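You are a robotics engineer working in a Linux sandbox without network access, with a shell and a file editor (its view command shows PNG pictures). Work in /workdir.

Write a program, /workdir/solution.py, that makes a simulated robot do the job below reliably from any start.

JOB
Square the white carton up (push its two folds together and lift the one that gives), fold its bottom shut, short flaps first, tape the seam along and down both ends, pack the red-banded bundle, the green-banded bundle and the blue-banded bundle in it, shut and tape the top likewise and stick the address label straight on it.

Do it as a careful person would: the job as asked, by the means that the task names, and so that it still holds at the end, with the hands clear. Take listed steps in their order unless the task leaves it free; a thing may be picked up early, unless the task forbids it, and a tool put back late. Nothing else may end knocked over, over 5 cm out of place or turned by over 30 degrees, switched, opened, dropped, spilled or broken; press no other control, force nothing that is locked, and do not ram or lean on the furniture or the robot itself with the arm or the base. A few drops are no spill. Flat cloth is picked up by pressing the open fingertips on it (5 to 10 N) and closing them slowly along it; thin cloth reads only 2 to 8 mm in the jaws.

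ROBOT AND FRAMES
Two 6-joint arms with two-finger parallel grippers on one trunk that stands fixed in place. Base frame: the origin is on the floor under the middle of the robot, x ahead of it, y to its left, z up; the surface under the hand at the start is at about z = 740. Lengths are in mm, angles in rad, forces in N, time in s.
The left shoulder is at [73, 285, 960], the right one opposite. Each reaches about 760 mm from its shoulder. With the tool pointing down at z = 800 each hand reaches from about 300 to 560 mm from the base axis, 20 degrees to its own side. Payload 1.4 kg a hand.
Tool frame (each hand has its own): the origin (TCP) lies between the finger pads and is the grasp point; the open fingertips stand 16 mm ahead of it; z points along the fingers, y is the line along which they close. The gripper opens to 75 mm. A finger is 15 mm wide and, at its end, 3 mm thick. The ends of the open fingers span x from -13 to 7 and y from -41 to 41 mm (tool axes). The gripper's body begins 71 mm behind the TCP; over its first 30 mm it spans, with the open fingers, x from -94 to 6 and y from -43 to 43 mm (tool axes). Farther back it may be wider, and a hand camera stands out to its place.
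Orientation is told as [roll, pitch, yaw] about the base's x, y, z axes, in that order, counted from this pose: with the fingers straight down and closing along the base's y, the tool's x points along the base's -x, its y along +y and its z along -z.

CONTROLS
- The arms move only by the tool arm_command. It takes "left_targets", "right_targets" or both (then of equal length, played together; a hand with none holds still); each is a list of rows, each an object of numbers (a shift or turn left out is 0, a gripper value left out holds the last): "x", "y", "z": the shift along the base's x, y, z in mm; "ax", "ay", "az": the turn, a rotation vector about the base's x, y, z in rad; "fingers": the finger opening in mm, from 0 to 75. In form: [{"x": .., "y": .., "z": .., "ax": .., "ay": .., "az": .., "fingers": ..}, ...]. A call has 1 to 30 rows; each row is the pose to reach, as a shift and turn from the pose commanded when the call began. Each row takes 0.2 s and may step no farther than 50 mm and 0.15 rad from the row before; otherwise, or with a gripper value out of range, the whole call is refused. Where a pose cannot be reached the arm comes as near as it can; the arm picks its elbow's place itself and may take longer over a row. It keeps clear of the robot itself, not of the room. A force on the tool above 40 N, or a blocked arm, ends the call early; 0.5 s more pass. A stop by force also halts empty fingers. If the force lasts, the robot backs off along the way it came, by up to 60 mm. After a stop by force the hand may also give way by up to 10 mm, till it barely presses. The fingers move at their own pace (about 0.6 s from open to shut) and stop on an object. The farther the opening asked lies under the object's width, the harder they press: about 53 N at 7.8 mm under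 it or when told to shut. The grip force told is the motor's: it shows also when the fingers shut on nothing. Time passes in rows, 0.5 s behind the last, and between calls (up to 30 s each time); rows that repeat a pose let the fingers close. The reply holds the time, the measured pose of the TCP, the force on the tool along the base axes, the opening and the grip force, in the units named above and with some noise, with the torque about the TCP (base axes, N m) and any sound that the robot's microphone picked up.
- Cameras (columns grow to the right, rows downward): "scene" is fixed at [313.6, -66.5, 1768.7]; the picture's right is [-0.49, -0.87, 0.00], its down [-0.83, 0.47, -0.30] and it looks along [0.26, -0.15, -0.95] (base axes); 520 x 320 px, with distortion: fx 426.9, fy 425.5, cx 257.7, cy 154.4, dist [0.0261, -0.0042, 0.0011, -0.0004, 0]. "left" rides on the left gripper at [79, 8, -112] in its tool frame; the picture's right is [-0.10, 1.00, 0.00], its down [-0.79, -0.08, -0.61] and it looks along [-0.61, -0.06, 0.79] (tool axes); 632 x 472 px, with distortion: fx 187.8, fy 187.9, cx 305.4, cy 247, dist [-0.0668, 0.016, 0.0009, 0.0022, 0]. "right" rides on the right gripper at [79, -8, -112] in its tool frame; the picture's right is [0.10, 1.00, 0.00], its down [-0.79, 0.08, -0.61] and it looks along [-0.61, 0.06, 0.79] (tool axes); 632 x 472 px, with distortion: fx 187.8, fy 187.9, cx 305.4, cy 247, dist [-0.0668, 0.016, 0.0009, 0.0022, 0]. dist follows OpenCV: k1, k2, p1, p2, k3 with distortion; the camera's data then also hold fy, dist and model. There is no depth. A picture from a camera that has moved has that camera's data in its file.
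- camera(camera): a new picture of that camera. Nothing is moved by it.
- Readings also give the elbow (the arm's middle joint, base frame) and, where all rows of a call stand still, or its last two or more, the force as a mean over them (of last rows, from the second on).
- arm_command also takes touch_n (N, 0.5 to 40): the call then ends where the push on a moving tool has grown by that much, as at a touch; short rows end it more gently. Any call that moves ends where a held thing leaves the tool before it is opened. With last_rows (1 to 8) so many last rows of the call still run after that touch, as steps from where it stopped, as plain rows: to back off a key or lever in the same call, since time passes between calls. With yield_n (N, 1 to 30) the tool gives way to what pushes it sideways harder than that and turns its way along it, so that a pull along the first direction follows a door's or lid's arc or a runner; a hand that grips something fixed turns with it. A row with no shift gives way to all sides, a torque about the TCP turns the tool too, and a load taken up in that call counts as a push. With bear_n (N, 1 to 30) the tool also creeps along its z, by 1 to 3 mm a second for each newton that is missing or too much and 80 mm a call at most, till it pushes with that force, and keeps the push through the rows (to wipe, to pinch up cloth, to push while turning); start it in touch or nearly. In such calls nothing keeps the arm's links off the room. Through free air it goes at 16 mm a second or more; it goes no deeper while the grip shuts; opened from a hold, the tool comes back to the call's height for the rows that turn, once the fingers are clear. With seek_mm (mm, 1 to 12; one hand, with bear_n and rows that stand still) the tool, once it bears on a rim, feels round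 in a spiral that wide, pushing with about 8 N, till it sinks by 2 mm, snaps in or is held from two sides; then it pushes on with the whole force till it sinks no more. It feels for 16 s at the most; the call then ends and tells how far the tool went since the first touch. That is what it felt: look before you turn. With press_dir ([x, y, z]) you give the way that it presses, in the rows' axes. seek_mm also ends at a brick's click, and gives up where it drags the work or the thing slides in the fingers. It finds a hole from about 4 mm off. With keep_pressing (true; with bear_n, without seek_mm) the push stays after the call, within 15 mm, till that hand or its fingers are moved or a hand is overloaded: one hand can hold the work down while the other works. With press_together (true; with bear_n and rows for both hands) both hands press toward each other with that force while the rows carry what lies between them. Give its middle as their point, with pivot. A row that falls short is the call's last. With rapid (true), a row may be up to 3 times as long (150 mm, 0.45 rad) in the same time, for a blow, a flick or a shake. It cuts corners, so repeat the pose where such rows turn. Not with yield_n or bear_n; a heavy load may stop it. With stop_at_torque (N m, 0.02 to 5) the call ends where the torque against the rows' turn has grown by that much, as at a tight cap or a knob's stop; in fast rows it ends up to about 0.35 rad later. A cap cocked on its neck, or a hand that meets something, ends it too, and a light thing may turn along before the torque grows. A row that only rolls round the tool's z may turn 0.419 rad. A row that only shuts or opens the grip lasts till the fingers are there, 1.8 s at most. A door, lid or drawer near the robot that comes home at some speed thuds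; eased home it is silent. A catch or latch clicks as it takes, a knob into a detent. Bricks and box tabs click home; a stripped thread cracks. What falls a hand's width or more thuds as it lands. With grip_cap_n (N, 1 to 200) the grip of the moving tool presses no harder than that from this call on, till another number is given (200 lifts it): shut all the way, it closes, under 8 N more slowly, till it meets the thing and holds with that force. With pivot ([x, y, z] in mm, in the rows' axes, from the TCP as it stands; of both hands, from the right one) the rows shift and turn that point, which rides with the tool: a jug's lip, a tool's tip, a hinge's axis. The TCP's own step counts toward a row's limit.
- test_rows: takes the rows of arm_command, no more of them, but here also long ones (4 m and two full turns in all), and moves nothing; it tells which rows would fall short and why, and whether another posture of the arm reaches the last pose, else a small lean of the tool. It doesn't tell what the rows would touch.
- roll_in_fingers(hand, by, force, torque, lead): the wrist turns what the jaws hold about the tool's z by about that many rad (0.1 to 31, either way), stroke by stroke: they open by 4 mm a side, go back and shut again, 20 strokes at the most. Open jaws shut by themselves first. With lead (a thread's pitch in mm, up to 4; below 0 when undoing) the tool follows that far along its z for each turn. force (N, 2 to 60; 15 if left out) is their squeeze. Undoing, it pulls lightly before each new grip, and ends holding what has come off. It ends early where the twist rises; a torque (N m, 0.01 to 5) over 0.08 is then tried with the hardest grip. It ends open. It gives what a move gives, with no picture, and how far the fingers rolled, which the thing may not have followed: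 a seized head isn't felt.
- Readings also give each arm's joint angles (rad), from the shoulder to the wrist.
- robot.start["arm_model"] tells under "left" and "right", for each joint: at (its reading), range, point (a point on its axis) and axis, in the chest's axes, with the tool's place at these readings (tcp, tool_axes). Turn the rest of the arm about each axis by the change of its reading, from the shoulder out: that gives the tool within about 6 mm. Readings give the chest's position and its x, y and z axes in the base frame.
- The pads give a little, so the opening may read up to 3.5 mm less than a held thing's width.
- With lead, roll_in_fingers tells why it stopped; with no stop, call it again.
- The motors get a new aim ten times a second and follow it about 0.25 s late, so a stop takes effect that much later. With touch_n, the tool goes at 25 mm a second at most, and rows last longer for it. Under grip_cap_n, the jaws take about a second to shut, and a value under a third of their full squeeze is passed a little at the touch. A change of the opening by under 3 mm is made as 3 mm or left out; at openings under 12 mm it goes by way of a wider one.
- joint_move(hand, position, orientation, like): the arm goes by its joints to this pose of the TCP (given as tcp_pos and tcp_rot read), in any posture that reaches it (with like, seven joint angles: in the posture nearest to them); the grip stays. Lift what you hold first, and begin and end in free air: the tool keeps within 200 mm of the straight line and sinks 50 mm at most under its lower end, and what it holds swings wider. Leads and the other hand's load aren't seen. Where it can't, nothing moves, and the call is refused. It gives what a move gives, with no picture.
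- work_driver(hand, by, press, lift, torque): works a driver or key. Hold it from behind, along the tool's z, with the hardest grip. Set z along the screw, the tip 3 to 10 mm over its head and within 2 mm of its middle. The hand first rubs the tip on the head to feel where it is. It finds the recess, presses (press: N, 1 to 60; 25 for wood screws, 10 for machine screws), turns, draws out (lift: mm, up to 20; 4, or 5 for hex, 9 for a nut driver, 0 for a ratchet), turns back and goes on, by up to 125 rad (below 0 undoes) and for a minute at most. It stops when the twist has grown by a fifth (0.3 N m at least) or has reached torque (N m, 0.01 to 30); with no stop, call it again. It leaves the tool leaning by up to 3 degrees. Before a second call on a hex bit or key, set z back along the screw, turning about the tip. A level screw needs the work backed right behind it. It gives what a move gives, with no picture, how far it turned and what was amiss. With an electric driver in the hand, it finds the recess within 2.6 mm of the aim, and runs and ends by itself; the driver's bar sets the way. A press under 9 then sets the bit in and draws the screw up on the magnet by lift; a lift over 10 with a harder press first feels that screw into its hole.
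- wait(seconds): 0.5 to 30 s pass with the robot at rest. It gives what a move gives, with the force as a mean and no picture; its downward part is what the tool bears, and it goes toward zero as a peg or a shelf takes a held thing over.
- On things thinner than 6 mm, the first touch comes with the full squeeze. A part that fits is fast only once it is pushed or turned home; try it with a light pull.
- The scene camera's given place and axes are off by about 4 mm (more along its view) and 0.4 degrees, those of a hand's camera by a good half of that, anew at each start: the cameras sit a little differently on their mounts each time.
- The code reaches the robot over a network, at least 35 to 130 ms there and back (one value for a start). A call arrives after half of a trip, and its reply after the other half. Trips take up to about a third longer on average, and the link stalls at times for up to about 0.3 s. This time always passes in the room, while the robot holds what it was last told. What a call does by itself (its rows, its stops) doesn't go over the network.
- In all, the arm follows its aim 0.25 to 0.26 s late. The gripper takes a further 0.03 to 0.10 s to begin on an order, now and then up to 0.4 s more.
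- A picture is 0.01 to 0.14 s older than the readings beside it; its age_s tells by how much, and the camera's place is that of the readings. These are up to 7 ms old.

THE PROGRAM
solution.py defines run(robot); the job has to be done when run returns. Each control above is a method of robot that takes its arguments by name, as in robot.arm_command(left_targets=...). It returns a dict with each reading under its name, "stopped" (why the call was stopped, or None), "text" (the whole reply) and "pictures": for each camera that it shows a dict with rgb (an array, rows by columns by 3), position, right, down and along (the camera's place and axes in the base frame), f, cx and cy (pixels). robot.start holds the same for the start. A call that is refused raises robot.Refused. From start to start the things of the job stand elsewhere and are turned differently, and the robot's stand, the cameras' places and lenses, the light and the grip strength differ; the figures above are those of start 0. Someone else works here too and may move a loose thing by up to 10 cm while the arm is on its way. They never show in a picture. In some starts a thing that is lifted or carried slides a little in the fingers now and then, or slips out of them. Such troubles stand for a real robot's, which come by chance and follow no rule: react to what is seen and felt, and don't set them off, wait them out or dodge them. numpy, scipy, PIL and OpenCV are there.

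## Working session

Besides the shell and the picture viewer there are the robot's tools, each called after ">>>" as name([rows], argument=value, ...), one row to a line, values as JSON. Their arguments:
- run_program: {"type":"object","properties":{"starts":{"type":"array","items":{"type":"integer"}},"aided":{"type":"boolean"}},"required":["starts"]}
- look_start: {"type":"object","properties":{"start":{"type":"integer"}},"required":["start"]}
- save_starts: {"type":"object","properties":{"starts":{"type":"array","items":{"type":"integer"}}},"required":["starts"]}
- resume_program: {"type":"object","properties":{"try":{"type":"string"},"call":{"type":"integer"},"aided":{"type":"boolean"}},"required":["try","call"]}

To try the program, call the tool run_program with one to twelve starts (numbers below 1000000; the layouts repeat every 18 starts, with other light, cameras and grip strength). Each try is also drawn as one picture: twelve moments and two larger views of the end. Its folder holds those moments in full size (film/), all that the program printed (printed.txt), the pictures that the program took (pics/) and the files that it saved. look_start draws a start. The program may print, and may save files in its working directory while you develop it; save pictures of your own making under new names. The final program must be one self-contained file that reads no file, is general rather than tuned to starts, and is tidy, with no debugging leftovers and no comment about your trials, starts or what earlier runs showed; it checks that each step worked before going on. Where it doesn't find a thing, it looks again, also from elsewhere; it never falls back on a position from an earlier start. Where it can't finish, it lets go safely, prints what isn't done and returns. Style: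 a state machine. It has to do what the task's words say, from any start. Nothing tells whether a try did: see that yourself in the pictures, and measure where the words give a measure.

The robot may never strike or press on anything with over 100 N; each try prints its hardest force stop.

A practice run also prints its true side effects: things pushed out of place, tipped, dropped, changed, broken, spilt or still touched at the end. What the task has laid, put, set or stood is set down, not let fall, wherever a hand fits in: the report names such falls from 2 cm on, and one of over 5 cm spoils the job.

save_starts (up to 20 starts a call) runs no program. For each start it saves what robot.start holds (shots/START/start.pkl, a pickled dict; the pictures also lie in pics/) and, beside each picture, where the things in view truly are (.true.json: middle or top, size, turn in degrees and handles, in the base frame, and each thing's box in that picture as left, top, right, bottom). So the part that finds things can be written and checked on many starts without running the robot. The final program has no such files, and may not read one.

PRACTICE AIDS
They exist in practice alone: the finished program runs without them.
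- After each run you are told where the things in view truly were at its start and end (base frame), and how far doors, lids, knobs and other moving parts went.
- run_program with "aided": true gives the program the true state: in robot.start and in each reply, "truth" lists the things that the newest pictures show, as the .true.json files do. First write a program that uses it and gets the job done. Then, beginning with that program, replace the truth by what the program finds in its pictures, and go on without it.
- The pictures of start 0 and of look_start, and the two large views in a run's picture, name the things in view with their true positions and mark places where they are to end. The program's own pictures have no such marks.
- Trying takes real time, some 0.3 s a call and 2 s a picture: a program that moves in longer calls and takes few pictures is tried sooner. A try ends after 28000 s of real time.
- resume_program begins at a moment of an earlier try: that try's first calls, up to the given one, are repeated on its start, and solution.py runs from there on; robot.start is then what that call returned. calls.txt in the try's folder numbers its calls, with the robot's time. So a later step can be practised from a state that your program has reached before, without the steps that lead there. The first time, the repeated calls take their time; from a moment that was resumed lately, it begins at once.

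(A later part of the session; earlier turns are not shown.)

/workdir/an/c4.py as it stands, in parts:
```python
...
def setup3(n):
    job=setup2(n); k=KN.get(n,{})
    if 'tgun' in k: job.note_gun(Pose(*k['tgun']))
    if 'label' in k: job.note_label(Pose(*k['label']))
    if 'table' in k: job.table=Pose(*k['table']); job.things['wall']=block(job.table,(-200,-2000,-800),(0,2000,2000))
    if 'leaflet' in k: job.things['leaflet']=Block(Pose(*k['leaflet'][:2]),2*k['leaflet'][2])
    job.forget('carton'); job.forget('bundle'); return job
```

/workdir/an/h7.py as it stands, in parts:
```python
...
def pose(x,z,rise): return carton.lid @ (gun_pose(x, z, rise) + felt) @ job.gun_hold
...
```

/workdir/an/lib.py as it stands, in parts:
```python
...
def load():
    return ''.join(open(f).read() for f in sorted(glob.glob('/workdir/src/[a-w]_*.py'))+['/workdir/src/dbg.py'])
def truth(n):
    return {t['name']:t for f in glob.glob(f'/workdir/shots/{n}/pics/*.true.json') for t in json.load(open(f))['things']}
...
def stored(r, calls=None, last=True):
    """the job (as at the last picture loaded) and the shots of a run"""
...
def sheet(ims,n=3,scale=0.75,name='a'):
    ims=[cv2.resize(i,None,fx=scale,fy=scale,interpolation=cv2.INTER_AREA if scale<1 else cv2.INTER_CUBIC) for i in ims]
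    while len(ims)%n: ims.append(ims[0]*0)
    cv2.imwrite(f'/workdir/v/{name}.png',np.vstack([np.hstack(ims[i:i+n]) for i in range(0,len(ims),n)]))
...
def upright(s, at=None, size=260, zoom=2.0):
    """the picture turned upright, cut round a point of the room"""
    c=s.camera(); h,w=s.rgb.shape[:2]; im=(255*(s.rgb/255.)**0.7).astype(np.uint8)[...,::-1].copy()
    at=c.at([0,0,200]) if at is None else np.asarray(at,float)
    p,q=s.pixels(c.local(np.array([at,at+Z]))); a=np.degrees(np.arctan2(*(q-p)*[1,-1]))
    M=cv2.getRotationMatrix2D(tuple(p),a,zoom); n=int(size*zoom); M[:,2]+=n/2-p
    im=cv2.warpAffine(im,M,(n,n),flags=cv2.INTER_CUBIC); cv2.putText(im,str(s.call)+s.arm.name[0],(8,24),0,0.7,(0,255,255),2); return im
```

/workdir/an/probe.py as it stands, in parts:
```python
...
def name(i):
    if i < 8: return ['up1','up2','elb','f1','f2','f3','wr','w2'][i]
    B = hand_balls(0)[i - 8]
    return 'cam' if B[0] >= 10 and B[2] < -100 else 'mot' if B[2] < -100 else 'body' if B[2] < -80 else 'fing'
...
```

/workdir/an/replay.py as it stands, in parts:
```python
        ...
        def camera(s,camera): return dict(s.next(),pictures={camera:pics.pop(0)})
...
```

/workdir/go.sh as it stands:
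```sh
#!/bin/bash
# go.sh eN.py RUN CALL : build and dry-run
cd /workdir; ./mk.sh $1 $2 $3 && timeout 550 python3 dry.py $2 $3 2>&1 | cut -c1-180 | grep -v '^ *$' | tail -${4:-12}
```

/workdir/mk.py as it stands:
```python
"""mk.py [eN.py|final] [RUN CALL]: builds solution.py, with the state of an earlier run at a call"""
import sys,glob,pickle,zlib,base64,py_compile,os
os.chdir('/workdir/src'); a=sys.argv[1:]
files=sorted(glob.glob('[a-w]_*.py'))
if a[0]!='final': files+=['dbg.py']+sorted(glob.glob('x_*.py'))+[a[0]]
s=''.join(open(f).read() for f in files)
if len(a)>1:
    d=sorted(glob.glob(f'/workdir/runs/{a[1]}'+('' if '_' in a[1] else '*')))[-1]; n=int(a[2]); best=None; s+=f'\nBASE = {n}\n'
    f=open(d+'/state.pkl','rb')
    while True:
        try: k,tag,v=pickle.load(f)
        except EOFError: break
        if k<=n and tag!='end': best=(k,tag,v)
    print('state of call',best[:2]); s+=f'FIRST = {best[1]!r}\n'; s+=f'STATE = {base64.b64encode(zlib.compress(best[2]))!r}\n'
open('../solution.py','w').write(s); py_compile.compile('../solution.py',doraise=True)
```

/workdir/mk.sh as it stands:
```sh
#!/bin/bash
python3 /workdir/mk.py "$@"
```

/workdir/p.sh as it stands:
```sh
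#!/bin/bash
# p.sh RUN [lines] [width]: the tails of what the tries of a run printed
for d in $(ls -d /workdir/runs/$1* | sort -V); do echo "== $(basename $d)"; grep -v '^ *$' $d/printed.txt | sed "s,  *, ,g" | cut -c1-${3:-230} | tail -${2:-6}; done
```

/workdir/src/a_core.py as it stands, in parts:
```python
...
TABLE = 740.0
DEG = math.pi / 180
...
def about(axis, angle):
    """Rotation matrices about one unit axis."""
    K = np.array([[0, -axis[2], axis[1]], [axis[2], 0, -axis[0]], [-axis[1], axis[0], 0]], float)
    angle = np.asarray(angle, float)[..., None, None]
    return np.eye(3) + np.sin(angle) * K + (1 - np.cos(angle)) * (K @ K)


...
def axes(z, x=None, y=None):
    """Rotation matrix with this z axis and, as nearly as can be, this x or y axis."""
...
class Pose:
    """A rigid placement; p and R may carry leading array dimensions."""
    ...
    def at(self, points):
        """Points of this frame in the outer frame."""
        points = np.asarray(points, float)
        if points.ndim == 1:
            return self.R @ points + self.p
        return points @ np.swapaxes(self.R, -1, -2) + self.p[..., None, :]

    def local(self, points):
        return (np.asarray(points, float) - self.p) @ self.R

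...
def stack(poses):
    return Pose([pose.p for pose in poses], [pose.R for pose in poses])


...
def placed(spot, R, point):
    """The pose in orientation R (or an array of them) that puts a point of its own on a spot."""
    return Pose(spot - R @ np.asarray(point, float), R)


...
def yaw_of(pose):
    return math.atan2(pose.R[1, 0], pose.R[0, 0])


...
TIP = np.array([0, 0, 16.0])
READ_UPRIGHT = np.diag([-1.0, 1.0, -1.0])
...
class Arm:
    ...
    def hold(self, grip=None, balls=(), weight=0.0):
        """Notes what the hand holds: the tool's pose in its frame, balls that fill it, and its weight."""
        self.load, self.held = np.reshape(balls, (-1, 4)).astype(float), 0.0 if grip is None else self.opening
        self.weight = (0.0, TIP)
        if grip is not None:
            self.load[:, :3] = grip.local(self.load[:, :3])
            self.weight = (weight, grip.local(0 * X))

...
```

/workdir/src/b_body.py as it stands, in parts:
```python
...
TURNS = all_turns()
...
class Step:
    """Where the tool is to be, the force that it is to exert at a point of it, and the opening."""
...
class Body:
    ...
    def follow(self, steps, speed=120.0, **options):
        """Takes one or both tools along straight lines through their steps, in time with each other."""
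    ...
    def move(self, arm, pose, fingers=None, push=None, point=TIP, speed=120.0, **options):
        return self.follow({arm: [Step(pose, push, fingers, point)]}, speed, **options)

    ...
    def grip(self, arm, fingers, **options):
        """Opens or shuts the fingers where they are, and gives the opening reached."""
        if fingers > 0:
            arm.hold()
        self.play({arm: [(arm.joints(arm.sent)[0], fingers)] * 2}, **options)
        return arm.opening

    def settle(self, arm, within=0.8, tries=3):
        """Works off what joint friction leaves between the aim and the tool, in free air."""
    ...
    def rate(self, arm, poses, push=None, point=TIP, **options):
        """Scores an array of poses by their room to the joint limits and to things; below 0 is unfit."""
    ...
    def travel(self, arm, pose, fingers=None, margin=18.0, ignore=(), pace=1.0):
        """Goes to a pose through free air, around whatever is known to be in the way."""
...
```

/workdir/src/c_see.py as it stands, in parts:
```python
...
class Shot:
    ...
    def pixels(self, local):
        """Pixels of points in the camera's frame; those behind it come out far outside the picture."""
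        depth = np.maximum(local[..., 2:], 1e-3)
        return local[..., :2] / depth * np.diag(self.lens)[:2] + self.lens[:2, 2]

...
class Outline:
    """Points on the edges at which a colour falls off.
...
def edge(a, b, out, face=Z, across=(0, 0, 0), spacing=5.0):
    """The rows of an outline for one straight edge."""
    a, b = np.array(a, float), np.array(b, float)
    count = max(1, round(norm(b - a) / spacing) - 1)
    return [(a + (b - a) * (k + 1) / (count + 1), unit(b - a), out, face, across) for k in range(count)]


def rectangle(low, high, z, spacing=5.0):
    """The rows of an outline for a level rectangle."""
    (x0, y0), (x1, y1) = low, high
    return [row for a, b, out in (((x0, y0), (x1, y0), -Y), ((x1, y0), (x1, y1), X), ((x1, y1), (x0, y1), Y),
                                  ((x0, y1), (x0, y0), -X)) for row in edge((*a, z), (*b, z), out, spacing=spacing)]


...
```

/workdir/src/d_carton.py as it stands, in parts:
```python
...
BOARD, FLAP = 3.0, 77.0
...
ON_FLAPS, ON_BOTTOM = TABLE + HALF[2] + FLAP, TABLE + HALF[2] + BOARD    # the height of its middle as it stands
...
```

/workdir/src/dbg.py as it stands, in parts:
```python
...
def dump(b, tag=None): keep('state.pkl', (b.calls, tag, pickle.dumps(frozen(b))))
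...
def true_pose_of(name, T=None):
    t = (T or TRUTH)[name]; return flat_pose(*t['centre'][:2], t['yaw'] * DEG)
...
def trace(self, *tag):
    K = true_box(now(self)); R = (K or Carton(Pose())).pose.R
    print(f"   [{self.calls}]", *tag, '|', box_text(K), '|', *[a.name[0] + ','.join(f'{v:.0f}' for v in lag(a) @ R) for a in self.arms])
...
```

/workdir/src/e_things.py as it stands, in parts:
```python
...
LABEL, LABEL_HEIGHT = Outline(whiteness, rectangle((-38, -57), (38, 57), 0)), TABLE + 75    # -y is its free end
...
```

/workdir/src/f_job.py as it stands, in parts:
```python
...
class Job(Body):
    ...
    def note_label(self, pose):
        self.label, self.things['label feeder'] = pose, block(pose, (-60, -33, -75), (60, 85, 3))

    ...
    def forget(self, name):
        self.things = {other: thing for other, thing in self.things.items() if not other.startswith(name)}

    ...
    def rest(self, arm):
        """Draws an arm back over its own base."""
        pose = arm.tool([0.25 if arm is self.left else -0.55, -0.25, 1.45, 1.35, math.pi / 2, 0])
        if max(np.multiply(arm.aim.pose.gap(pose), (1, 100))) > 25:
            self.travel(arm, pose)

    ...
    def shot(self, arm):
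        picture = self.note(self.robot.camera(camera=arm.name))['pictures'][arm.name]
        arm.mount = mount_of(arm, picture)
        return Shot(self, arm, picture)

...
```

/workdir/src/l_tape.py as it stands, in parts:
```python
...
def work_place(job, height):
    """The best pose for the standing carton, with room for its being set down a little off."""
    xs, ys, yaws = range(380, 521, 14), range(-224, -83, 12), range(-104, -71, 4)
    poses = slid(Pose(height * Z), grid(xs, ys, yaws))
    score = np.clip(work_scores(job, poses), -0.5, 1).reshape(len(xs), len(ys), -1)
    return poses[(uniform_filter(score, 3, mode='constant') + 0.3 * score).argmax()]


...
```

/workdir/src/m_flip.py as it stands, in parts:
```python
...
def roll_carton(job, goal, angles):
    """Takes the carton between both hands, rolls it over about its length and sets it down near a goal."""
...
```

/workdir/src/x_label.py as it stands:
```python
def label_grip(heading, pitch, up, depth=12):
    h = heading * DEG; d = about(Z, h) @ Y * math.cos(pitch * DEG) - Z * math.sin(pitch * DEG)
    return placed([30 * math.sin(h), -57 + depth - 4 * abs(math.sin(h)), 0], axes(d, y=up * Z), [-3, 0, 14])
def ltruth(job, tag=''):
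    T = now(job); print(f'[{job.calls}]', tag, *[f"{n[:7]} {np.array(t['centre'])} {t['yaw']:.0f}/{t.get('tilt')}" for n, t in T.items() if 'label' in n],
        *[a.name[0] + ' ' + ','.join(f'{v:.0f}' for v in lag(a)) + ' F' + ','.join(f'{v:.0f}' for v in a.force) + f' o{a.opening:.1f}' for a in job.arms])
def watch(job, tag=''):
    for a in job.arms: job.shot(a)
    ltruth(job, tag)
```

```bash
cd /workdir && ./p.sh 108 14 200; cat > /tmp/a.py <<'E'
exec(open('/workdir/an/lib.py').read()); exec(load())
job,sh=stored('108',None)
sel=sh[-8:]
ims=[upright(s,[462,-215,880],150,2.0) for s in sel]
sheet(ims,4,1)
for s in sel: print(s.truth.get('address label',{}).get('foot_top_z'))
E
python3 /tmp/a.py
```

```text
== 108_start6
[782] free address [510. -34. 887.] -135/81 label f [ 609. -128. 777.] -135/0 l -0,-1,-7 F-2,1,-3 o0.0 r -1,-1,0 F-1,0,0 o49.9
target [ 461.85 -227.81 843.78] -176.3214277299917
[array([1. , 0.32]), array([0.39, 0.39]), array([-0.14, -0.14])]
[792] 85 address [ 461. -222. 915.] -176/39 label f [ 609. -128. 777.] -135/0 l 0,-1,2 F-0,-0,-0 o0.0 r -1,0,1 F1,0,0 o49.9
[794] 60 address [ 462. -222. 891.] -176/39 label f [ 609. -128. 777.] -135/0 l 0,-2,3 F1,-0,1 o0.0 r -1,0,1 F1,0,0 o49.9
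[796] 45 address [ 462. -223. 877.] -176/38 label f [ 609. -128. 777.] -135/0 l -0,-3,4 F0,0,1 o0.0 r -1,0,1 F0,-0,1 o49.9
[798] 30 address [ 463. -228. 870.] -176/28 label f [ 609. -128. 777.] -135/0 l 1,-3,4 F-0,0,1 o0.0 r -1,0,1 F0,-0,-0 o49.9
[800] 15 address [ 463. -231. 862.] -176/18 label f [ 609. -128. 777.] -135/0 l 1,-2,3 F0,0,1 o0.0 r -1,0,1 F-0,-0,2 o49.9
[802] 4 address [ 463. -232. 857.] -176/11 label f [ 609. -128. 777.] -135/0 l 0,-3,4 F0,-1,1 o0.0 r -1,0,1 F-0,0,0 o49.9
[804] 25 address [ 462. -231. 861.] -177/16 label f [ 609. -128. 777.] -135/0 l -1,-3,-8 F3,-4,-3 o0.0 r -1,0,1 F-0,-0,0 o49.9
[806] 50 address [ 461. -225. 874.] -177/33 label f [ 609. -128. 777.] -135/0 l 1,-1,-7 F3,-5,-2 o0.0 r -1,0,1 F-0,0,0 o49.9
end 806
[882.0, 948.0]
[858.0, 925.0]
[845.0, 910.0]
[845.0, 896.0]
[845.0, 880.0]
[845.0, 869.0]
[845.0, 877.0]
[845.0, 903.0]
```

View /workdir/v/a.png

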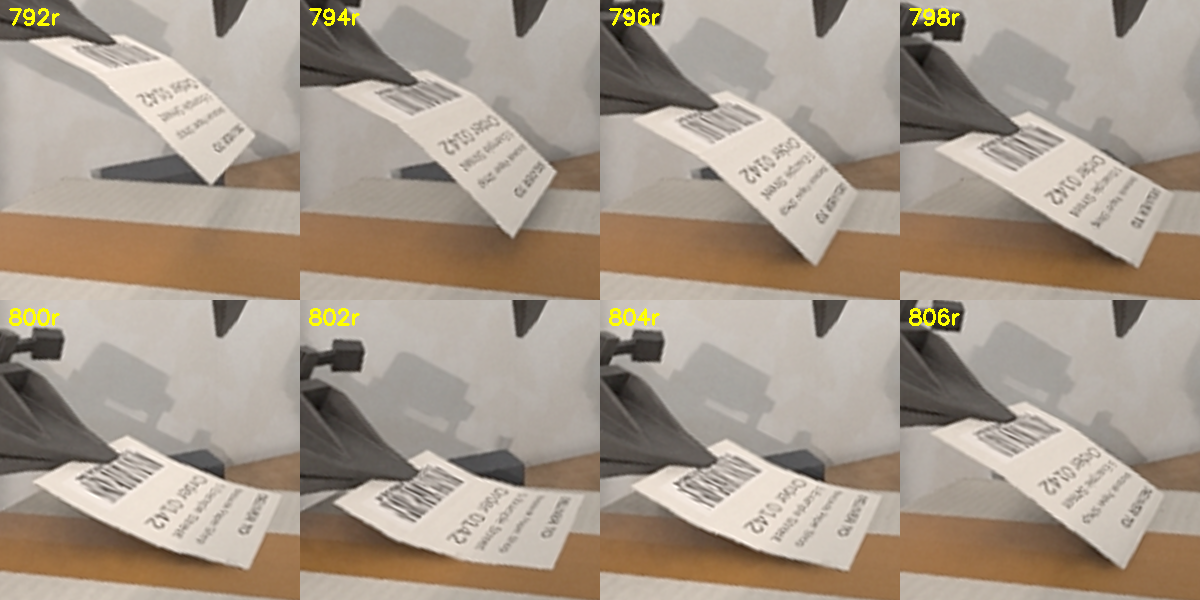

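```bash
cd /workdir && cat > /tmp/a.py <<'E'
exec(open('/workdir/an/lib.py').read()); exec(load())
job,sh=stored('108',None)
sel=sh[:3]
ims=[upright(s,[510,-34,887],260,1.5) for s in sel]
sheet(ims,3,1)
for s in sel: print(s.call,s.truth.get('address label'))
E
python3 /tmp/a.py; sed -n 778,786p runs/108_start6/calls.txt | cut -c1-150
```

```text
781 {'name': 'address label', 'centre': [510.0, -34.0, 887.0], 'size': [76.0, 114.0, 0.0], 'yaw': -135.0, 'tilt': 81, 'foot_top_z': [844.0, 929.0]}
782 {'name': 'address label', 'centre': [510.0, -34.0, 887.0], 'size': [76.0, 114.0, 0.0], 'yaw': -135.0, 'tilt': 81, 'foot_top_z': [844.0, 929.0]}
784 {'name': 'address label', 'centre': [529.0, -53.0, 904.0], 'size': [76.0, 114.0, 0.0], 'yaw': -135.0, 'tilt': 30, 'foot_top_z': [878.0, 930.0]}
778 1435.3 s camera
779 1435.5 s camera
780 1437.4 s arm_command
781 1437.5 s camera
782 1437.7 s camera
783 1441.4 s arm_command
784 1441.5 s camera
785 1444.2 s arm_command
786 1445.0 s arm_command
```

View /workdir/v/a.png

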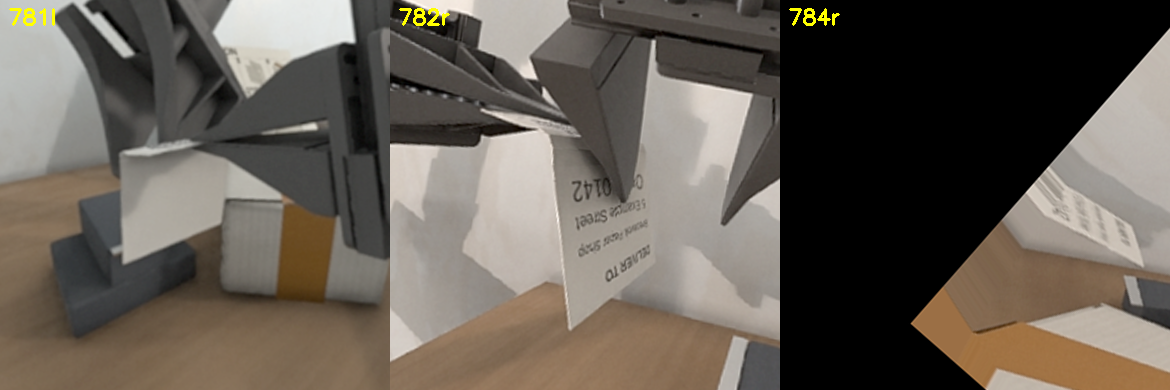

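```bash
cd /workdir && cat > src/e9.py <<'E'
def main(job):
    L, R = job.arms
    K = job.carton; T = K.lid @ Pose([0, 32, BOARD], about(Z, -90 * DEG)); G0 = label_grip(0, 0, 1, 13)
    def P(h, p=25, a=0): return T @ Pose([0, a - 19, h], about(X, -p * DEG)) @ Pose([0, 19, 0]) @ G0
    turns = TURNS[TURNS[:, 2, 2] < -0.6]
    L.hold(G0)
    L.held = 0
    poses = placed(T.at(np.array([[0, 40, 0], [0, 40, 50], [0, -40, 0]]))[:, None], turns, TIP)
    s = np.minimum(job.rate(R, poses[:2], opening=0, touching=True).min(0), job.rate(R, poses[2], opening=0, touching=True, ignore=('arm',)))
    k = (np.minimum(s, 0.7) - turns[:, 2, 2]).argmax(); Rp = turns[k]; print(s[k], Rp[:, 2])
    def Q(x, y, h=0): return placed(T.at([x, y, h]), Rp, TIP)
    job.travel(R, Q(0, 40, 45), 0, margin=8); job.settle(R, 1)
    for F in (1.5, 3.5, 8):
        job.move(R, Q(0, 40, 0), speed=40); job.follow({R: [Step(Q(0, 40), -F * Z)] * 2}); job.trace(F, R.force)
        job.move(R, Q(0, 40, 45), speed=60)
        job.move(L, P(28, a=9), speed=30); watch(job, F)
        job.move(L, P(4), speed=30)
    job.move(R, Q(0, 35, 0), speed=40); job.follow({R: [Step(Q(0, 35), -7 * Z)] * 2}); dump(job, 'pressed')
    job.grip(L, 12); watch(job, 'open')
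    for b in (10, 25, 50):
        job.move(L, P(6, a=-b), speed=30); watch(job, b)
    job.travel(L, P(50, a=-90), 75)
    job.follow({R: [Step(Q(0, 35), -7 * Z), Step(Q(0, -48), -7 * Z), Step(Q(0, -48)), Step(Q(0, -48, 60))]}, 50); watch(job, 'wiped')
E
./go.sh e9.py 108 802 3 && ./mk.sh e9.py 108 802
```

```text
state of call (802, 'h4')
[838] 50 address [ 463. -232.  857.] -176/11 label f [ 609. -128.  777.] -135/0 l 0,0,0 F0,-1,1 o12.0 r 0,0,0 F-0,0,0 o0.0
[842] wiped address [ 463. -232.  857.] -176/11 label f [ 609. -128.  777.] -135/0 l 0,0,0 F0,-1,1 o75.0 r 0,0,0 F-0,0,0 o0.0
end 842
state of call (802, 'h4')
```

>>> resume_program(try="108_start6", call=802, aided=true)

```text
start 6: the program ran to its end; ended at 1505 s after 42 calls; force stops 0; side effects: none; picture: runs/109_start6/film.png
truly, at the start (base frame, mm): red-banded bundle middle [506.0, -210.0, 757.0], turned -76.0 degrees; white carton inside top [280.0, -216.0, 818.0], turned -135.0 degrees; green-banded bundle middle [407.0, -18.0, 757.0], turned 102.0 degrees; blue-banded bundle middle [508.0, 81.0, 757.0], turned -119.0 degrees; address label middle [590.0, -110.0, 815.0], turned -135.0 degrees; white carton front top flap middle [374.0, -310.0, 742.0], turned to 0.0 degrees (shut 90.0, open 0.0); white carton back top flap middle [268.0, -416.0, 751.0], turned to 0.0 degrees (shut 90.0, open 0.0); white carton left top flap middle [396.0, -283.0, 748.0], turned to 0.0 degrees (shut 90.0, open 0.0); white carton back wall middle [205.0, -354.0, 751.0], turned to 178.0 degrees (shut 90.0, open 0.0); white carton left wall middle [336.0, -223.0, 748.0], turned to 2.0 degrees (shut 90.0, open 0.0); carton leaflet middle [505.0, -547.0, 873.0], turned -135.0 degrees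; white carton left bottom flap middle [276.0, -163.0, 748.0], turned to 0.0 degrees (shut 90.0, open 0.0); white carton front bottom flap middle [248.0, -185.0, 742.0], turned to 0.0 degrees (shut 90.0, open 0.0); white carton back bottom flap middle [142.0, -291.0, 751.0], turned to 0.0 degrees (shut 90.0, open 0.0); red tape gun middle [30.0, -548.0, 769.0], turned -35.0 degrees; label feeder middle [609.0, -128.0, 777.0], turned -135.0 degrees
truly, at the end (base frame, mm): white carton middle [352.0, -182.0, 793.0], turned 95.0 degrees; address label middle [456.0, -180.0, 845.0], turned -176.0 degrees; white carton back top flap middle [467.0, -178.0, 843.0], turned to 89.9 degrees (shut 90.0, open 0.0); white carton left top flap middle [436.0, -251.0, 839.0], turned to 89.7 degrees (shut 90.0, open 0.0); white carton front top flap middle [390.0, -178.0, 843.0], turned to 89.9 degrees (shut 90.0, open 0.0); white carton right top flap middle [421.0, -105.0, 839.0], turned to 89.7 degrees (shut 90.0, open 0.0); white carton back wall middle [505.0, -174.0, 792.0], turned to 87.8 degrees (shut 90.0, open 0.0); white carton left wall middle [438.0, -289.0, 792.0], turned to 92.2 degrees (shut 90.0, open 0.0); white carton right wall middle [419.0, -67.0, 792.0], turned to 92.2 degrees (shut 90.0, open 0.0); white carton front bottom flap middle [390.0, -178.0, 742.0], turned to 89.9 degrees (shut 90.0, open 0.0); label feeder middle [609.0, -128.0, 777.0], turned -135.0 degrees; carton leaflet middle [505.0, -547.0, 873.0], turned -135.0 degrees
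truly, parts that move: white carton front top flap turns from 90 (shut) to 0 (open) degrees: 0 at the start, 0 to 90 on the way, 89.9 at the end; white carton back top flap turns from 90 (shut) to 0 (open) degrees: 0 at the start, 0 to 90 on the way, 89.9 at the end; white carton left top flap turns from 90 (shut) to 0 (open) degrees: 0 at the start, 0 to 89.7 on the way, 89.7 at the end; white carton back wall turns from 90 (shut) to 0 (open) degrees: 178 at the start, 87.8 to 178 on the way, 87.8 at the end; white carton left wall turns from 90 (shut) to 0 (open) degrees: 2 at the start, 2 to 92.2 on the way, 92.2 at the end; white carton left bottom flap turns from 90 (shut) to 0 (open) degrees: 0 at the start, 0 to 0 on the way, 0 at the end; white carton front bottom flap turns from 90 (shut) to 0 (open) degrees: 0 at the start, 0 to 89.9 on the way, 89.9 at the end; white carton back bottom flap turns from 90 (shut) to 0 (open) degrees: 0 at the start, 0 to 0 on the way, 0 at the end
```

```bash
cd /workdir && ./p.sh 109 14 170; cat > /tmp/a.py <<'E'
exec(open('/workdir/an/lib.py').read()); exec(load())
job,sh=stored('109',None)
sel=[s for s in sh if s.arm.name=='right']
ims=[upright(s,[462,-215,850],150,2.0) for s in sel]
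sheet(ims,4,1)
for s in sel: print(s.truth.get('address label',{}).get('foot_top_z'))
E
python3 /tmp/a.py
```

```text
== 109_start6
0.8981735447340068 [ 0.03 0.1 -1. ]
 [807] 1.5 [-0.4 0.8 2.4] | [ 432. -231. 791.] yaw -86 th 92 L90 R90 F90 B90 | l2,1,4 r-1,1,-1
[811] 1.5 address [ 461. -238. 863.] -177/19 label f [ 609. -128. 777.] -135/0 l -2,-2,-7 F0,-1,-1 o0.0 r -1,0,-8 F-1,-1,-0 o0.0
 [814] 3.5 [-2.1 -0.3 4.4] | [ 433. -230. 791.] yaw -86 th 92 L90 R90 F90 B90 | l4,-1,4 r-1,-2,-0
[818] 3.5 address [ 462. -237. 863.] -177/19 label f [ 609. -128. 777.] -135/0 l -1,-1,-7 F0,-0,-2 o0.0 r -0,0,-8 F0,-0,0 o0.0
 [821] 8 [0.2 0.3 8.5] | [ 433. -230. 791.] yaw -86 th 92 L90 R90 F90 B90 | l4,-1,4 r-1,0,-0
[825] 8 address [ 462. -238. 863.] -177/18 label f [ 609. -128. 777.] -135/0 l -1,-2,-8 F4,-3,-3 o0.0 r -2,1,-8 F0,-0,-1 o0.0
[831] open address [ 460. -234. 855.] -177/10 label f [ 609. -128. 777.] -135/0 l -0,-4,6 F-0,0,0 o12.2 r 1,-0,-0 F0,-0,8 o0.0
[834] 10 address [ 460. -233. 847.] -177/4 label f [ 609. -128. 777.] -135/0 l -1,-3,-7 F1,-1,-2 o12.2 r 1,-0,-0 F-0,-1,8 o0.0
[837] 25 address [ 460. -233. 847.] -177/4 label f [ 609. -128. 777.] -135/0 l -1,-2,-6 F1,-2,-1 o12.2 r 1,-0,-0 F-0,-0,9 o0.0
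[840] 50 address [ 460. -233. 846.] -177/4 label f [ 609. -128. 777.] -135/0 l -0,-3,-5 F4,-4,-2 o12.2 r 1,-0,-0 F-0,-0,9 o0.0
[844] wiped address [ 456. -180. 845.] -176/0 label f [ 609. -128. 777.] -135/0 l 7,-3,27 F-2,4,2 o75.0 r -3,-28,-24 F1,-5,-6 o0.0
end 844
[845.0, 882.0]
[845.0, 882.0]
[845.0, 880.0]
[845.0, 866.0]
[845.0, 850.0]
[845.0, 848.0]
[845.0, 848.0]
[845.0, 846.0]
```

View /workdir/v/a.png

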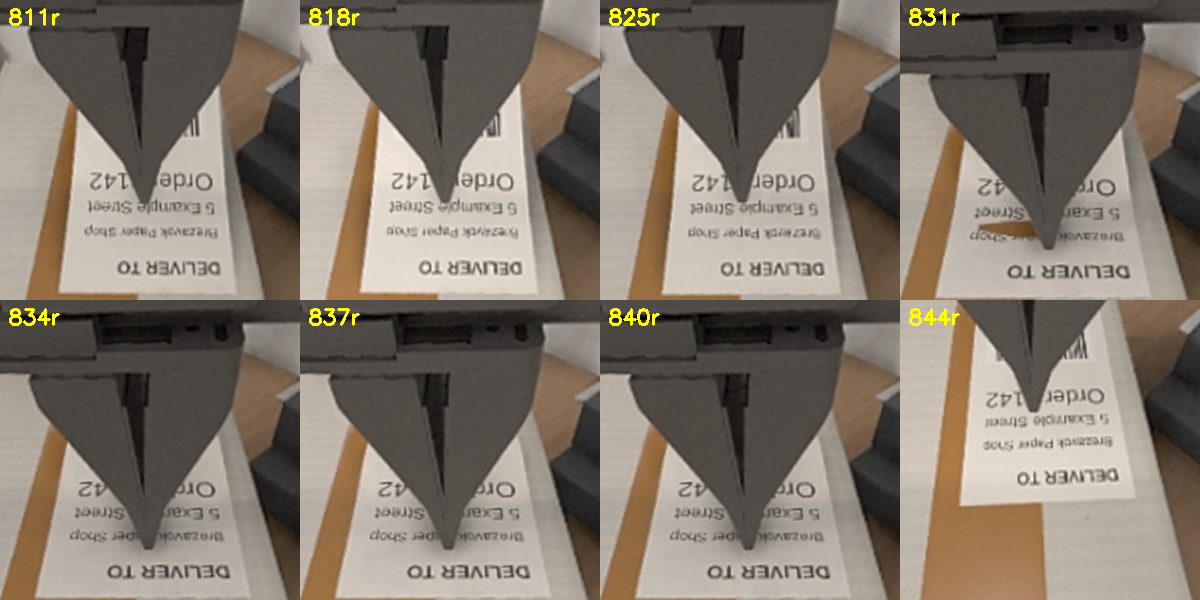

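```bash
cd /workdir && cat > /tmp/a.py <<'E'
exec(open('/workdir/an/lib.py').read()); exec(load())
for n in (6,0,3): print({k:(v['centre'],v['size']) for k,v in truth(n).items() if 'label' in k})
job,sh=stored('107',(747,779,778,754))
Lb=job.label
def box(lo,hi):
    rows=[]
    for z in (lo[2],hi[2]): rows+=rectangle(lo[:2],hi[:2],z,6)
    for x in (lo[0],hi[0]):
        for y in (lo[1],hi[1]): rows+=edge((x,y,lo[2]),(x,y,hi[2]),X,spacing=6)
    o=Outline(whiteness,rows).at(Lb); o.face[:]=Z*0+1e-9*Z; return o
ims=[]
for s in sh:
    s.rgb=s.rgb.copy(); c=s.camera()
    for o,col in ((box((-45,-33,-35),(45,57,-1)),(0,255,0)),(box((-60,-33,-75),(60,85,-40)),(255,0,0))):
        for p in s.pixels(c.local(o.points)):
            if 0<p[0]<s.size[0]-1 and 0<p[1]<s.size[1]-1: s.rgb[int(p[1]+.5),int(p[0]+.5)]=col
    ims.append(upright(s,Lb.at([0,0,-25]),180 if s.arm.name=='left' and s.call!=747 else 260,2.5 if s.arm.name=='left' and s.call!=747 else 2.5*180/260)[:449,:449])
sheet(ims,2,1)
E
python3 /tmp/a.py
```

```text
{'address label': ([590.0, -110.0, 815.0], [76.0, 114.0, 0.0]), 'label feeder': ([609.0, -128.0, 777.0], [120.0, 118.0, 75.0])}
{'address label': ([766.0, -201.0, 815.0], [76.0, 114.0, 0.0])}
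{'address label': ([632.0, -172.0, 815.0], [76.0, 114.0, 0.0]), 'label feeder': ([652.0, -188.0, 777.0], [120.0, 118.0, 75.0])}
```

View /workdir/v/a.png

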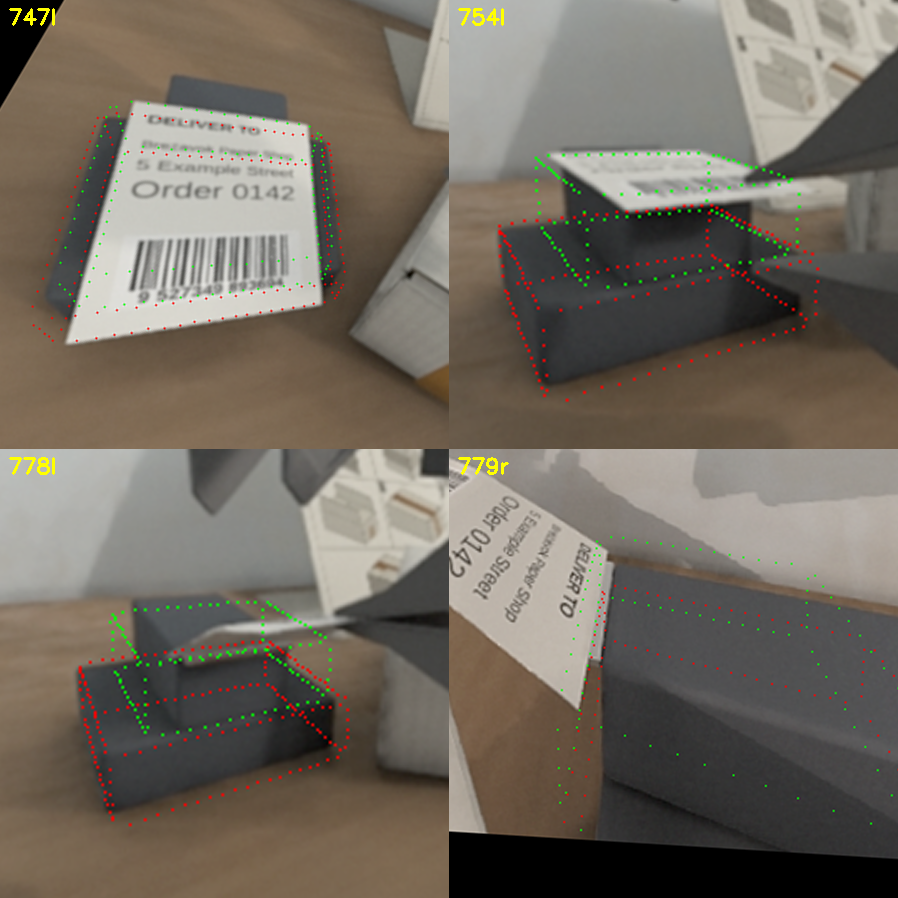

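```bash
cd /workdir && cat an/c4.py | head -30; cat > an/j2.py <<'E'
exec(open('/workdir/an/c4.py').read())
def label_hold(h,up):
    s=math.sin(h*DEG)
    return placed([23*s,-43-3*abs(s),0],axes(about(Z,h*DEG)@Y,y=up*Z),[-3,0,16])
def fold(p): return Pose([0,-19,0],about(X,-p*DEG))@Pose([0,19,0])
H=np.arange(-105,106,15); PS=(5,15,25)
for n in range(18):
    job=setup3(n); L=true_pose_of('address label') ; L.p[2]=LABEL_HEIGHT; job.note_label(L); job.forget('carton')
    W=work_place(job,ON_BOTTOM)
    print(n,np.round(L.p[:2]),round(yaw_of(L)/DEG),'carton',np.round(W.p[:2]))
    for arm in job.arms:
        row=''
        for h in H:
            G=stack([fold(p)@label_hold(h,u) for p in PS for u in(1,-1)])
            back=about(Z,h*DEG)@-Y
            m=np.min([job.rate(arm,L@(G+b),opening=24,touching=True,ignore=('arm','label')) for b in (0*X,35*back,[0,-80,50])],0)
            row+=' '+(f'{m.max():.1f}/{PS[m.argmax()//2]:<2}' if m.max()>0.1 else '  .   ')
        print('  ',arm.name[0],row.rstrip())
E
python3 an/j2.py | cut -c1-130
```

```text
exec(open('/workdir/an/lib.py').read()); exec(load())
import time
def setup(n):
    T=truth(n); TRUTH.clear(); TRUTH.update(T); job=Job(Rb(n))
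    for a in job.arms:
        a.q=np.array([0.25 if a is job.left else -0.55, -0.25, 1.45, 1.35, math.pi / 2, 0]); a.sent=a.read=a.tool(a.q); a.aim=Step(a.sent)
    for c in BANDS: job.note_bundle(c,true_pose_of(c+'-banded bundle'))
    job.note_flat(true_flat()); L=true_pose_of('address label') if 'address label' in T else flat_pose(760,-80,-150*DEG); L.p[2]=LABEL_HEIGHT; job.note_label(L)
    G=(true_pose_of('red tape gun') if 'red tape gun' in T else flat_pose(120,-620,-40*DEG))@Pose([31.4,6.2,29]); job.note_gun(G)
    return job
def tables():
    if os.path.exists('/workdir/an/tables.pkl'): return pickle.load(open('/workdir/an/tables.pkl','rb'))
    out={}
    for d in sorted(glob.glob('/workdir/runs/07[89]*')+glob.glob('/workdir/runs/08[01]*')):
        n=int(d.split('start')[1])
        try:
            job=Job(Rb(1)); TRUTH.clear(); thaw(job,pickle.loads(records(d+'/state.pkl')[-1][2])); T=job.table
            if T is None and n not in out:
                job,S=stored(os.path.basename(d)); T=None
            if T: out[n]=(T.p,T.R)
        except Exception as e: print(d,e)
    pickle.dump(out,open('/workdir/an/tables.pkl','wb')); return out
def setup2(n):
    job=setup(n); t=tables().get(n)
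    job.table=Pose(*t) if t else flat_pose(560,170,-136*DEG)
    if not t:
        loc=job.table.local(np.array([p.p for p in job.bundles.values()]+[job.flat.p])); job.table=job.table@Pose([min(0,loc[:,0].min()-65),min(0,loc[:,1].min()-70),0])
    L=true_pose_of('carton leaflet') if 'carton leaflet' in TRUTH else flat_pose(640,-480,-130*DEG); L=L@Pose([0,-80,0]); job.things['leaflet']=block(L@LEAN,(-215,0,-30),(215,312,4))
    job.things['wall']=block(job.table,(-200,-2000,-800),(0,2000,2000)); return job

0 [ 766. -201.] -109 carton [ 506. -152.]
   l    .      .      .      .      .      .      .      .      .      .      .      .      .      .      .
   r    .      .      .      .      .    0.7/5  1.0/5  1.0/5  1.0/5  1.0/5  1.0/5  1.0/5  1.0/5  0.1/5    .
1 [763. -82.] -155 carton [ 506. -128.]
   l    .      .      .      .      .      .      .      .      .    0.1/5  1.0/5  1.0/5  0.8/15   .      .
   r    .      .      .      .      .      .      .      .      .      .    1.0/5  1.0/5  1.0/5  1.0/5  1.0/5
2 [667. -33.] -127 carton [ 506. -164.]
   l    .      .      .      .      .      .      .      .    1.0/5  1.0/5  1.0/5  1.0/5    .      .      .
   r    .      .      .      .      .      .      .      .    1.0/5  1.0/5  1.0/5  1.0/15 1.0/15 1.0/5  1.0/5
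3 [ 632. -172.] -129 carton [ 478. -176.]
   l    .      .      .      .      .    0.6/5  1.0/5  1.0/5  1.0/5  1.0/5  1.0/5    .      .      .      .
   r    .      .      .      .      .      .      .    1.0/15 1.0/5  1.0/15 1.0/25 0.9/25 0.4/25   .    0.5/5
4 [ 689. -204.] -125 carton [ 506. -176.]
   l    .      .      .      .      .    0.2/5  1.0/5  1.0/5  1.0/5    .      .      .      .      .      .
   r    .      .      .      .      .      .    0.2/5  1.0/5  1.0/5  1.0/15 1.0/15 1.0/15 1.0/15 0.9/15   .
5 [679.  99.] -129 carton [ 436. -164.]
   l    .      .      .      .      .      .      .      .    0.6/15 1.0/15 1.0/15 1.0/5  1.0/5    .      .
   r    .      .      .      .      .      .      .      .      .    1.0/5  1.0/5  1.0/5  1.0/5  1.0/5  0.6/5
6 [ 590. -110.] -135 carton [ 478. -200.]
   l    .      .      .      .      .      .    0.2/5  1.0/5  1.0/15 1.0/5  1.0/5  1.0/5    .      .      .
   r    .      .      .      .      .      .      .      .    1.0/15 1.0/5  1.0/15 0.9/25   .      .      .
7 [ 709. -129.] -126 carton [ 506. -128.]
   l    .      .      .      .      .      .    1.0/5  1.0/5  1.0/5  1.0/5  1.0/5    .      .      .      .
   r    .      .      .      .      .      .      .    1.0/5  1.0/5  1.0/5  1.0/5  1.0/15 1.0/5  1.0/5  0.6/5
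8 [ 660. -149.] -109 carton [ 408. -224.]
   l    .      .      .      .      .    1.0/5  1.0/5  1.0/5  1.0/5  1.0/5    .      .      .      .      .
   r    .      .      .      .      .      .    1.0/5  1.0/5  1.0/15 1.0/15 1.0/25   .      .      .      .
9 [735. -76.] -134 carton [ 506. -128.]
   l    .      .      .      .      .      .      .    0.9/5  1.0/5  1.0/5  1.0/5  1.0/5    .      .      .
   r    .      .      .      .      .      .      .      .    1.0/5  1.0/5  1.0/5  1.0/5  1.0/5  1.0/5  0.2/5
10 [ 645. -217.] -109 carton [ 464. -152.]
   l    .      .      .    1.0/5  1.0/5  1.0/5  1.0/5  1.0/5  1.0/5    .      .      .      .      .      .
   r    .      .      .      .      .    1.0/15 1.0/5  1.0/5  1.0/15 1.0/25 1.0/15 1.0/15 1.0/15   .      .
11 [ 725. -115.] -141 carton [ 506. -128.]
   l    .      .      .      .      .      .    0.3/15 1.0/5  1.0/5  1.0/5  1.0/5  1.0/5    .      .      .
   r    .      .      .      .      .      .      .      .    0.9/5  1.0/5  1.0/5  1.0/5  1.0/5  1.0/5  1.0/5
12 [ 741. -181.] -140 carton [ 506. -152.]
   l    .      .      .      .      .      .      .      .      .      .      .      .      .      .      .
   r    .      .      .      .      .      .      .      .    1.0/5  1.0/5  1.0/5  1.0/5  1.0/5  1.0/5  1.0/5
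13 [ 667. -176.] -138 carton [ 506. -164.]
   l    .      .      .      .      .      .      .    1.0/5  1.0/5  1.0/5  1.0/5  0.5/15   .      .      .
   r    .      .      .      .      .      .      .      .    1.0/5  1.0/5  1.0/15 1.0/25 0.6/25 0.4/5    .
14 [ 590. -110.] -135 carton [ 436. -176.]
   l    .      .      .      .      .      .    1.0/5  1.0/5  1.0/15 1.0/5  1.0/5  1.0/5    .      .      .
   r    .      .      .      .      .      .      .      .    1.0/15 1.0/5  1.0/15 0.9/25   .      .      .
15 [ 626. -145.] -135 carton [ 450. -176.]
   l    .      .      .      .      .      .    1.0/5  1.0/5  1.0/5  1.0/5  1.0/5  1.0/5    .      .      .
   r    .      .      .      .      .      .      .      .    1.0/5  1.0/5  1.0/15 1.0/25   .      .    0.3/5
16 [ 680. -128.] -164 carton [ 506. -164.]
   l    .      .      .      .      .      .      .      .      .      .    0.9/25 1.0/5  1.0/5  1.0/5    .
   r    .      .      .      .      .      .      .      .      .      .    0.6/5  1.0/5  1.0/5  0.4/25 0.2/5
17 [ 773. -175.] -120 carton [ 506. -152.]
   l    .      .      .      .      .      .      .      .      .      .      .      .      .      .      .
   r    .      .      .      .      .      .    0.2/5  1.0/5  1.0/5  1.0/5  1.0/5  1.0/5  1.0/5    .      .
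```

```bash
cd /workdir && cat > src/e9.py <<'E'
def main(job):
    L, R = job.arms
    K = job.carton; T = K.lid @ Pose([0, 32, BOARD], about(Z, -90 * DEG)); G0 = label_grip(0, 0, 1, 13)
    def P(h, p=25, a=0): return T @ Pose([0, a - 19, h], about(X, -p * DEG)) @ Pose([0, 19, 0]) @ G0
    L.hold()
    job.grip(L, 12); job.shot(R); ltruth(job, 'open')
    for b in (10, 25, 50):
        job.move(L, P(6, a=-b), speed=30); job.shot(R); ltruth(job, b)
    job.travel(L, P(50, a=-90), 75); job.shot(R); ltruth(job, 'away'); dump(job, 'released')
    def Q(x, y, h=0): return placed(T.at([x, y, h]), READ_UPRIGHT, TIP)
    job.rest(L)
    job.travel(R, Q(0, 40, 45), 0, margin=8)
    job.follow({R: [Step(Q(0, 40)), Step(Q(0, 40), -8 * Z), Step(Q(0, 40), -8 * Z), Step(Q(0, 40)), Step(Q(0, 40, 50))]}, 50); job.shot(R); ltruth(job, 'dabbed'); dump(job, 'dabbed')
    job.rest(R)
    goal = Pose([440, -200, TABLE + 78], K.pose.R @ about(X, math.pi / 2))
    try: roll_carton(job, goal, (math.pi / 2,))
    finally: watch(job, 'rolled')
E
./go.sh e9.py 108 802 18 | grep -v address; ./mk.sh e9.py 108 802
```

```text
state of call (802, 'h4')
   [817] roll [-0.04 -0.04 -0.04 -0.04 -0.04 -0.04 -0.04 -0.04 -0.04 -0.04] [ 440. -200.  818.] [ 440.   -200.    818.11] | [ 432. -231.  791.] yaw -86  th 92 L90 R90 F90 B90 | l0,
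end 819
Traceback (most recent call last):
  File "/workdir/dry.py", line 48, in <module>
    runpy.run_path('/workdir/solution.py')['run'](Mock(st))
    ~~~~~~~~~~~~~~~~~~~~~~~~~~~~~~~~~~~~~~~~~~~~~^^^^^^^^^^
  File "/workdir/solution.py", line 2604, in run
    try: main(job)
         ~~~~^^^^^
  File "/workdir/solution.py", line 2634, in main
    try: roll_carton(job, goal, (math.pi / 2,))
         ~~~~~~~~~~~^^^^^^^^^^^^^^^^^^^^^^^^^^^
  File "/workdir/solution.py", line 2353, in roll_carton
    raise Failed('the hands cannot turn the carton over here')
<run_path>.Failed: the hands cannot turn the carton over here
state of call (802, 'h4')
```

```bash
cd /workdir && sed -i 's|    goal = Pose(\[440, -200, TABLE + 78\]|    print(list(k for k in job.things if "carton" not in k)); job.forget("leaflet")\n    goal = Pose([400, -190, TABLE + 78]|' src/e9.py && ./go.sh e9.py 108 802 28 | grep -v address | head -8
```

```text
state of call (802, 'h4')
['label feeder', 'leaflet', 'wall', 'gun body', 'gun handle']
   [817] roll [0.68] [ 400. -190.  818.] [ 400.   -190.    818.11] | [ 432. -231.  791.] yaw -86  th 92 L90 R90 F90 B90 | l0,0,0 r0,0,0
   [820] 0 0 | [ 432. -231.  791.] yaw -86  th 92 L90 R90 F90 B90 | l0,0,0 r0,0,0
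   [821] 0 3 | [ 432. -231.  791.] yaw -86  th 92 L90 R90 F90 B90 | l0,0,0 r0,0,0
   [822] 0 6.5 | [ 432. -231.  791.] yaw -86  th 92 L90 R90 F90 B90 | l0,0,0 r0,0,0
   [823] 2 6.5 | [ 432. -231.  791.] yaw -86  th 92 L90 R90 F90 B90 | l0,0,0 r0,0,0
   [824] 4 6.5 | [ 432. -231.  791.] yaw -86  th 92 L90 R90 F90 B90 | l0,0,0 r0,0,0
```

>>> resume_program(try="108_start6", call=802, aided=true)

```text
start 6: the program crashed; ended at 1493 s after 23 calls; force stops 0; side effects: none; picture: runs/110_start6/film.png
truly, at the start (base frame, mm): red-banded bundle middle [506.0, -210.0, 757.0], turned -76.0 degrees; white carton inside top [280.0, -216.0, 818.0], turned -135.0 degrees; green-banded bundle middle [407.0, -18.0, 757.0], turned 102.0 degrees; blue-banded bundle middle [508.0, 81.0, 757.0], turned -119.0 degrees; address label middle [590.0, -110.0, 815.0], turned -135.0 degrees; white carton front top flap middle [374.0, -310.0, 742.0], turned to 0.0 degrees (shut 90.0, open 0.0); white carton back top flap middle [268.0, -416.0, 751.0], turned to 0.0 degrees (shut 90.0, open 0.0); white carton left top flap middle [396.0, -283.0, 748.0], turned to 0.0 degrees (shut 90.0, open 0.0); white carton back wall middle [205.0, -354.0, 751.0], turned to 178.0 degrees (shut 90.0, open 0.0); white carton left wall middle [336.0, -223.0, 748.0], turned to 2.0 degrees (shut 90.0, open 0.0); carton leaflet middle [505.0, -547.0, 873.0], turned -135.0 degrees; white carton left bottom flap middle [276.0, -163.0, 748.0], turned to 0.0 degrees (shut 90.0, open 0.0); white carton front bottom flap middle [248.0, -185.0, 742.0], turned to 0.0 degrees (shut 90.0, open 0.0); white carton back bottom flap middle [142.0, -291.0, 751.0], turned to 0.0 degrees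 (shut 90.0, open 0.0); red tape gun middle [30.0, -548.0, 769.0], turned -35.0 degrees; label feeder middle [609.0, -128.0, 777.0], turned -135.0 degrees
truly, at the end (base frame, mm): white carton middle [353.0, -229.0, 792.0], turned 96.0 degrees; address label middle [461.0, -223.0, 845.0], turned -175.0 degrees; white carton left top flap middle [439.0, -298.0, 839.0], turned to 89.7 degrees (shut 90.0, open 0.0); white carton left wall middle [441.0, -336.0, 792.0], turned to 92.2 degrees (shut 90.0, open 0.0); white carton back top flap middle [469.0, -224.0, 843.0], turned to 90.0 degrees (shut 90.0, open 0.0); carton leaflet middle [546.0, -583.0, 873.0], turned -133.0 degrees; white carton front top flap middle [391.0, -225.0, 843.0], turned to 90.0 degrees (shut 90.0, open 0.0); white carton back wall middle [507.0, -220.0, 792.0], turned to 87.8 degrees (shut 90.0, open 0.0); white carton right top flap middle [421.0, -151.0, 839.0], turned to 89.7 degrees (shut 90.0, open 0.0); white carton right bottom flap middle [421.0, -151.0, 745.0], turned to 89.7 degrees (shut 90.0, open 0.0); white carton right wall middle [419.0, -113.0, 792.0], turned to 92.2 degrees (shut 90.0, open 0.0); label feeder middle [609.0, -128.0, 777.0], turned -135.0 degrees; red tape gun middle [27.0, -547.0, 769.0], turned -34.0 degrees
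truly, parts that move: white carton front top flap turns from 90 (shut) to 0 (open) degrees: 0 at the start, 0 to 90 on the way, 90 at the end; white carton back top flap turns from 90 (shut) to 0 (open) degrees: 0 at the start, 0 to 90 on the way, 90 at the end; white carton left top flap turns from 90 (shut) to 0 (open) degrees: 0 at the start, 0 to 89.7 on the way, 89.7 at the end; white carton back wall turns from 90 (shut) to 0 (open) degrees: 178 at the start, 87.8 to 178 on the way, 87.8 at the end; white carton left wall turns from 90 (shut) to 0 (open) degrees: 2 at the start, 2 to 92.2 on the way, 92.2 at the end; white carton left bottom flap turns from 90 (shut) to 0 (open) degrees: 0 at the start, 0 to 0 on the way, 0 at the end; white carton front bottom flap turns from 90 (shut) to 0 (open) degrees: 0 at the start, 0 to 0 on the way, 0 at the end; white carton back bottom flap turns from 90 (shut) to 0 (open) degrees: 0 at the start, 0 to 0 on the way, 0 at the end
                                                                                                                                                                                                                                                                                                                                                                                                                                                                                                                                                                                                                                                                                                                                                                                                                                                                                                                                                                                                                                                                                                                                                                                                                                                                                                                                                                                                                                                            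                                                                                                                                                                                                                                                                                     
Traceback (most recent call last):
  File "solution.py", line 2604, in run
    try: main(job)
         ~~~~^^^^^
  File "solution.py", line 2635, in main
    try: roll_carton(job, goal, (math.pi / 2,))
         ~~~~~~~~~~~^^^^^^^^^^^^^^^^^^^^^^^^^^^
  File "solution.py", line 2357, in roll_carton
    job.travel(arm, tools[arm][0] + -25 * inward[arm][0], fingers[arm])
    ~~~~~~~~~~^^^^^^^^^^^^^^^^^^^^^^^^^^^^^^^^^^^^^^^^^^^^^^^^^^^^^^^^^
  File "solution.py", line 645, in travel
    raise Failed(f'the {arm.name} arm is stopped on its way')
<run_path>.Failed: the right arm is stopped on its way
```

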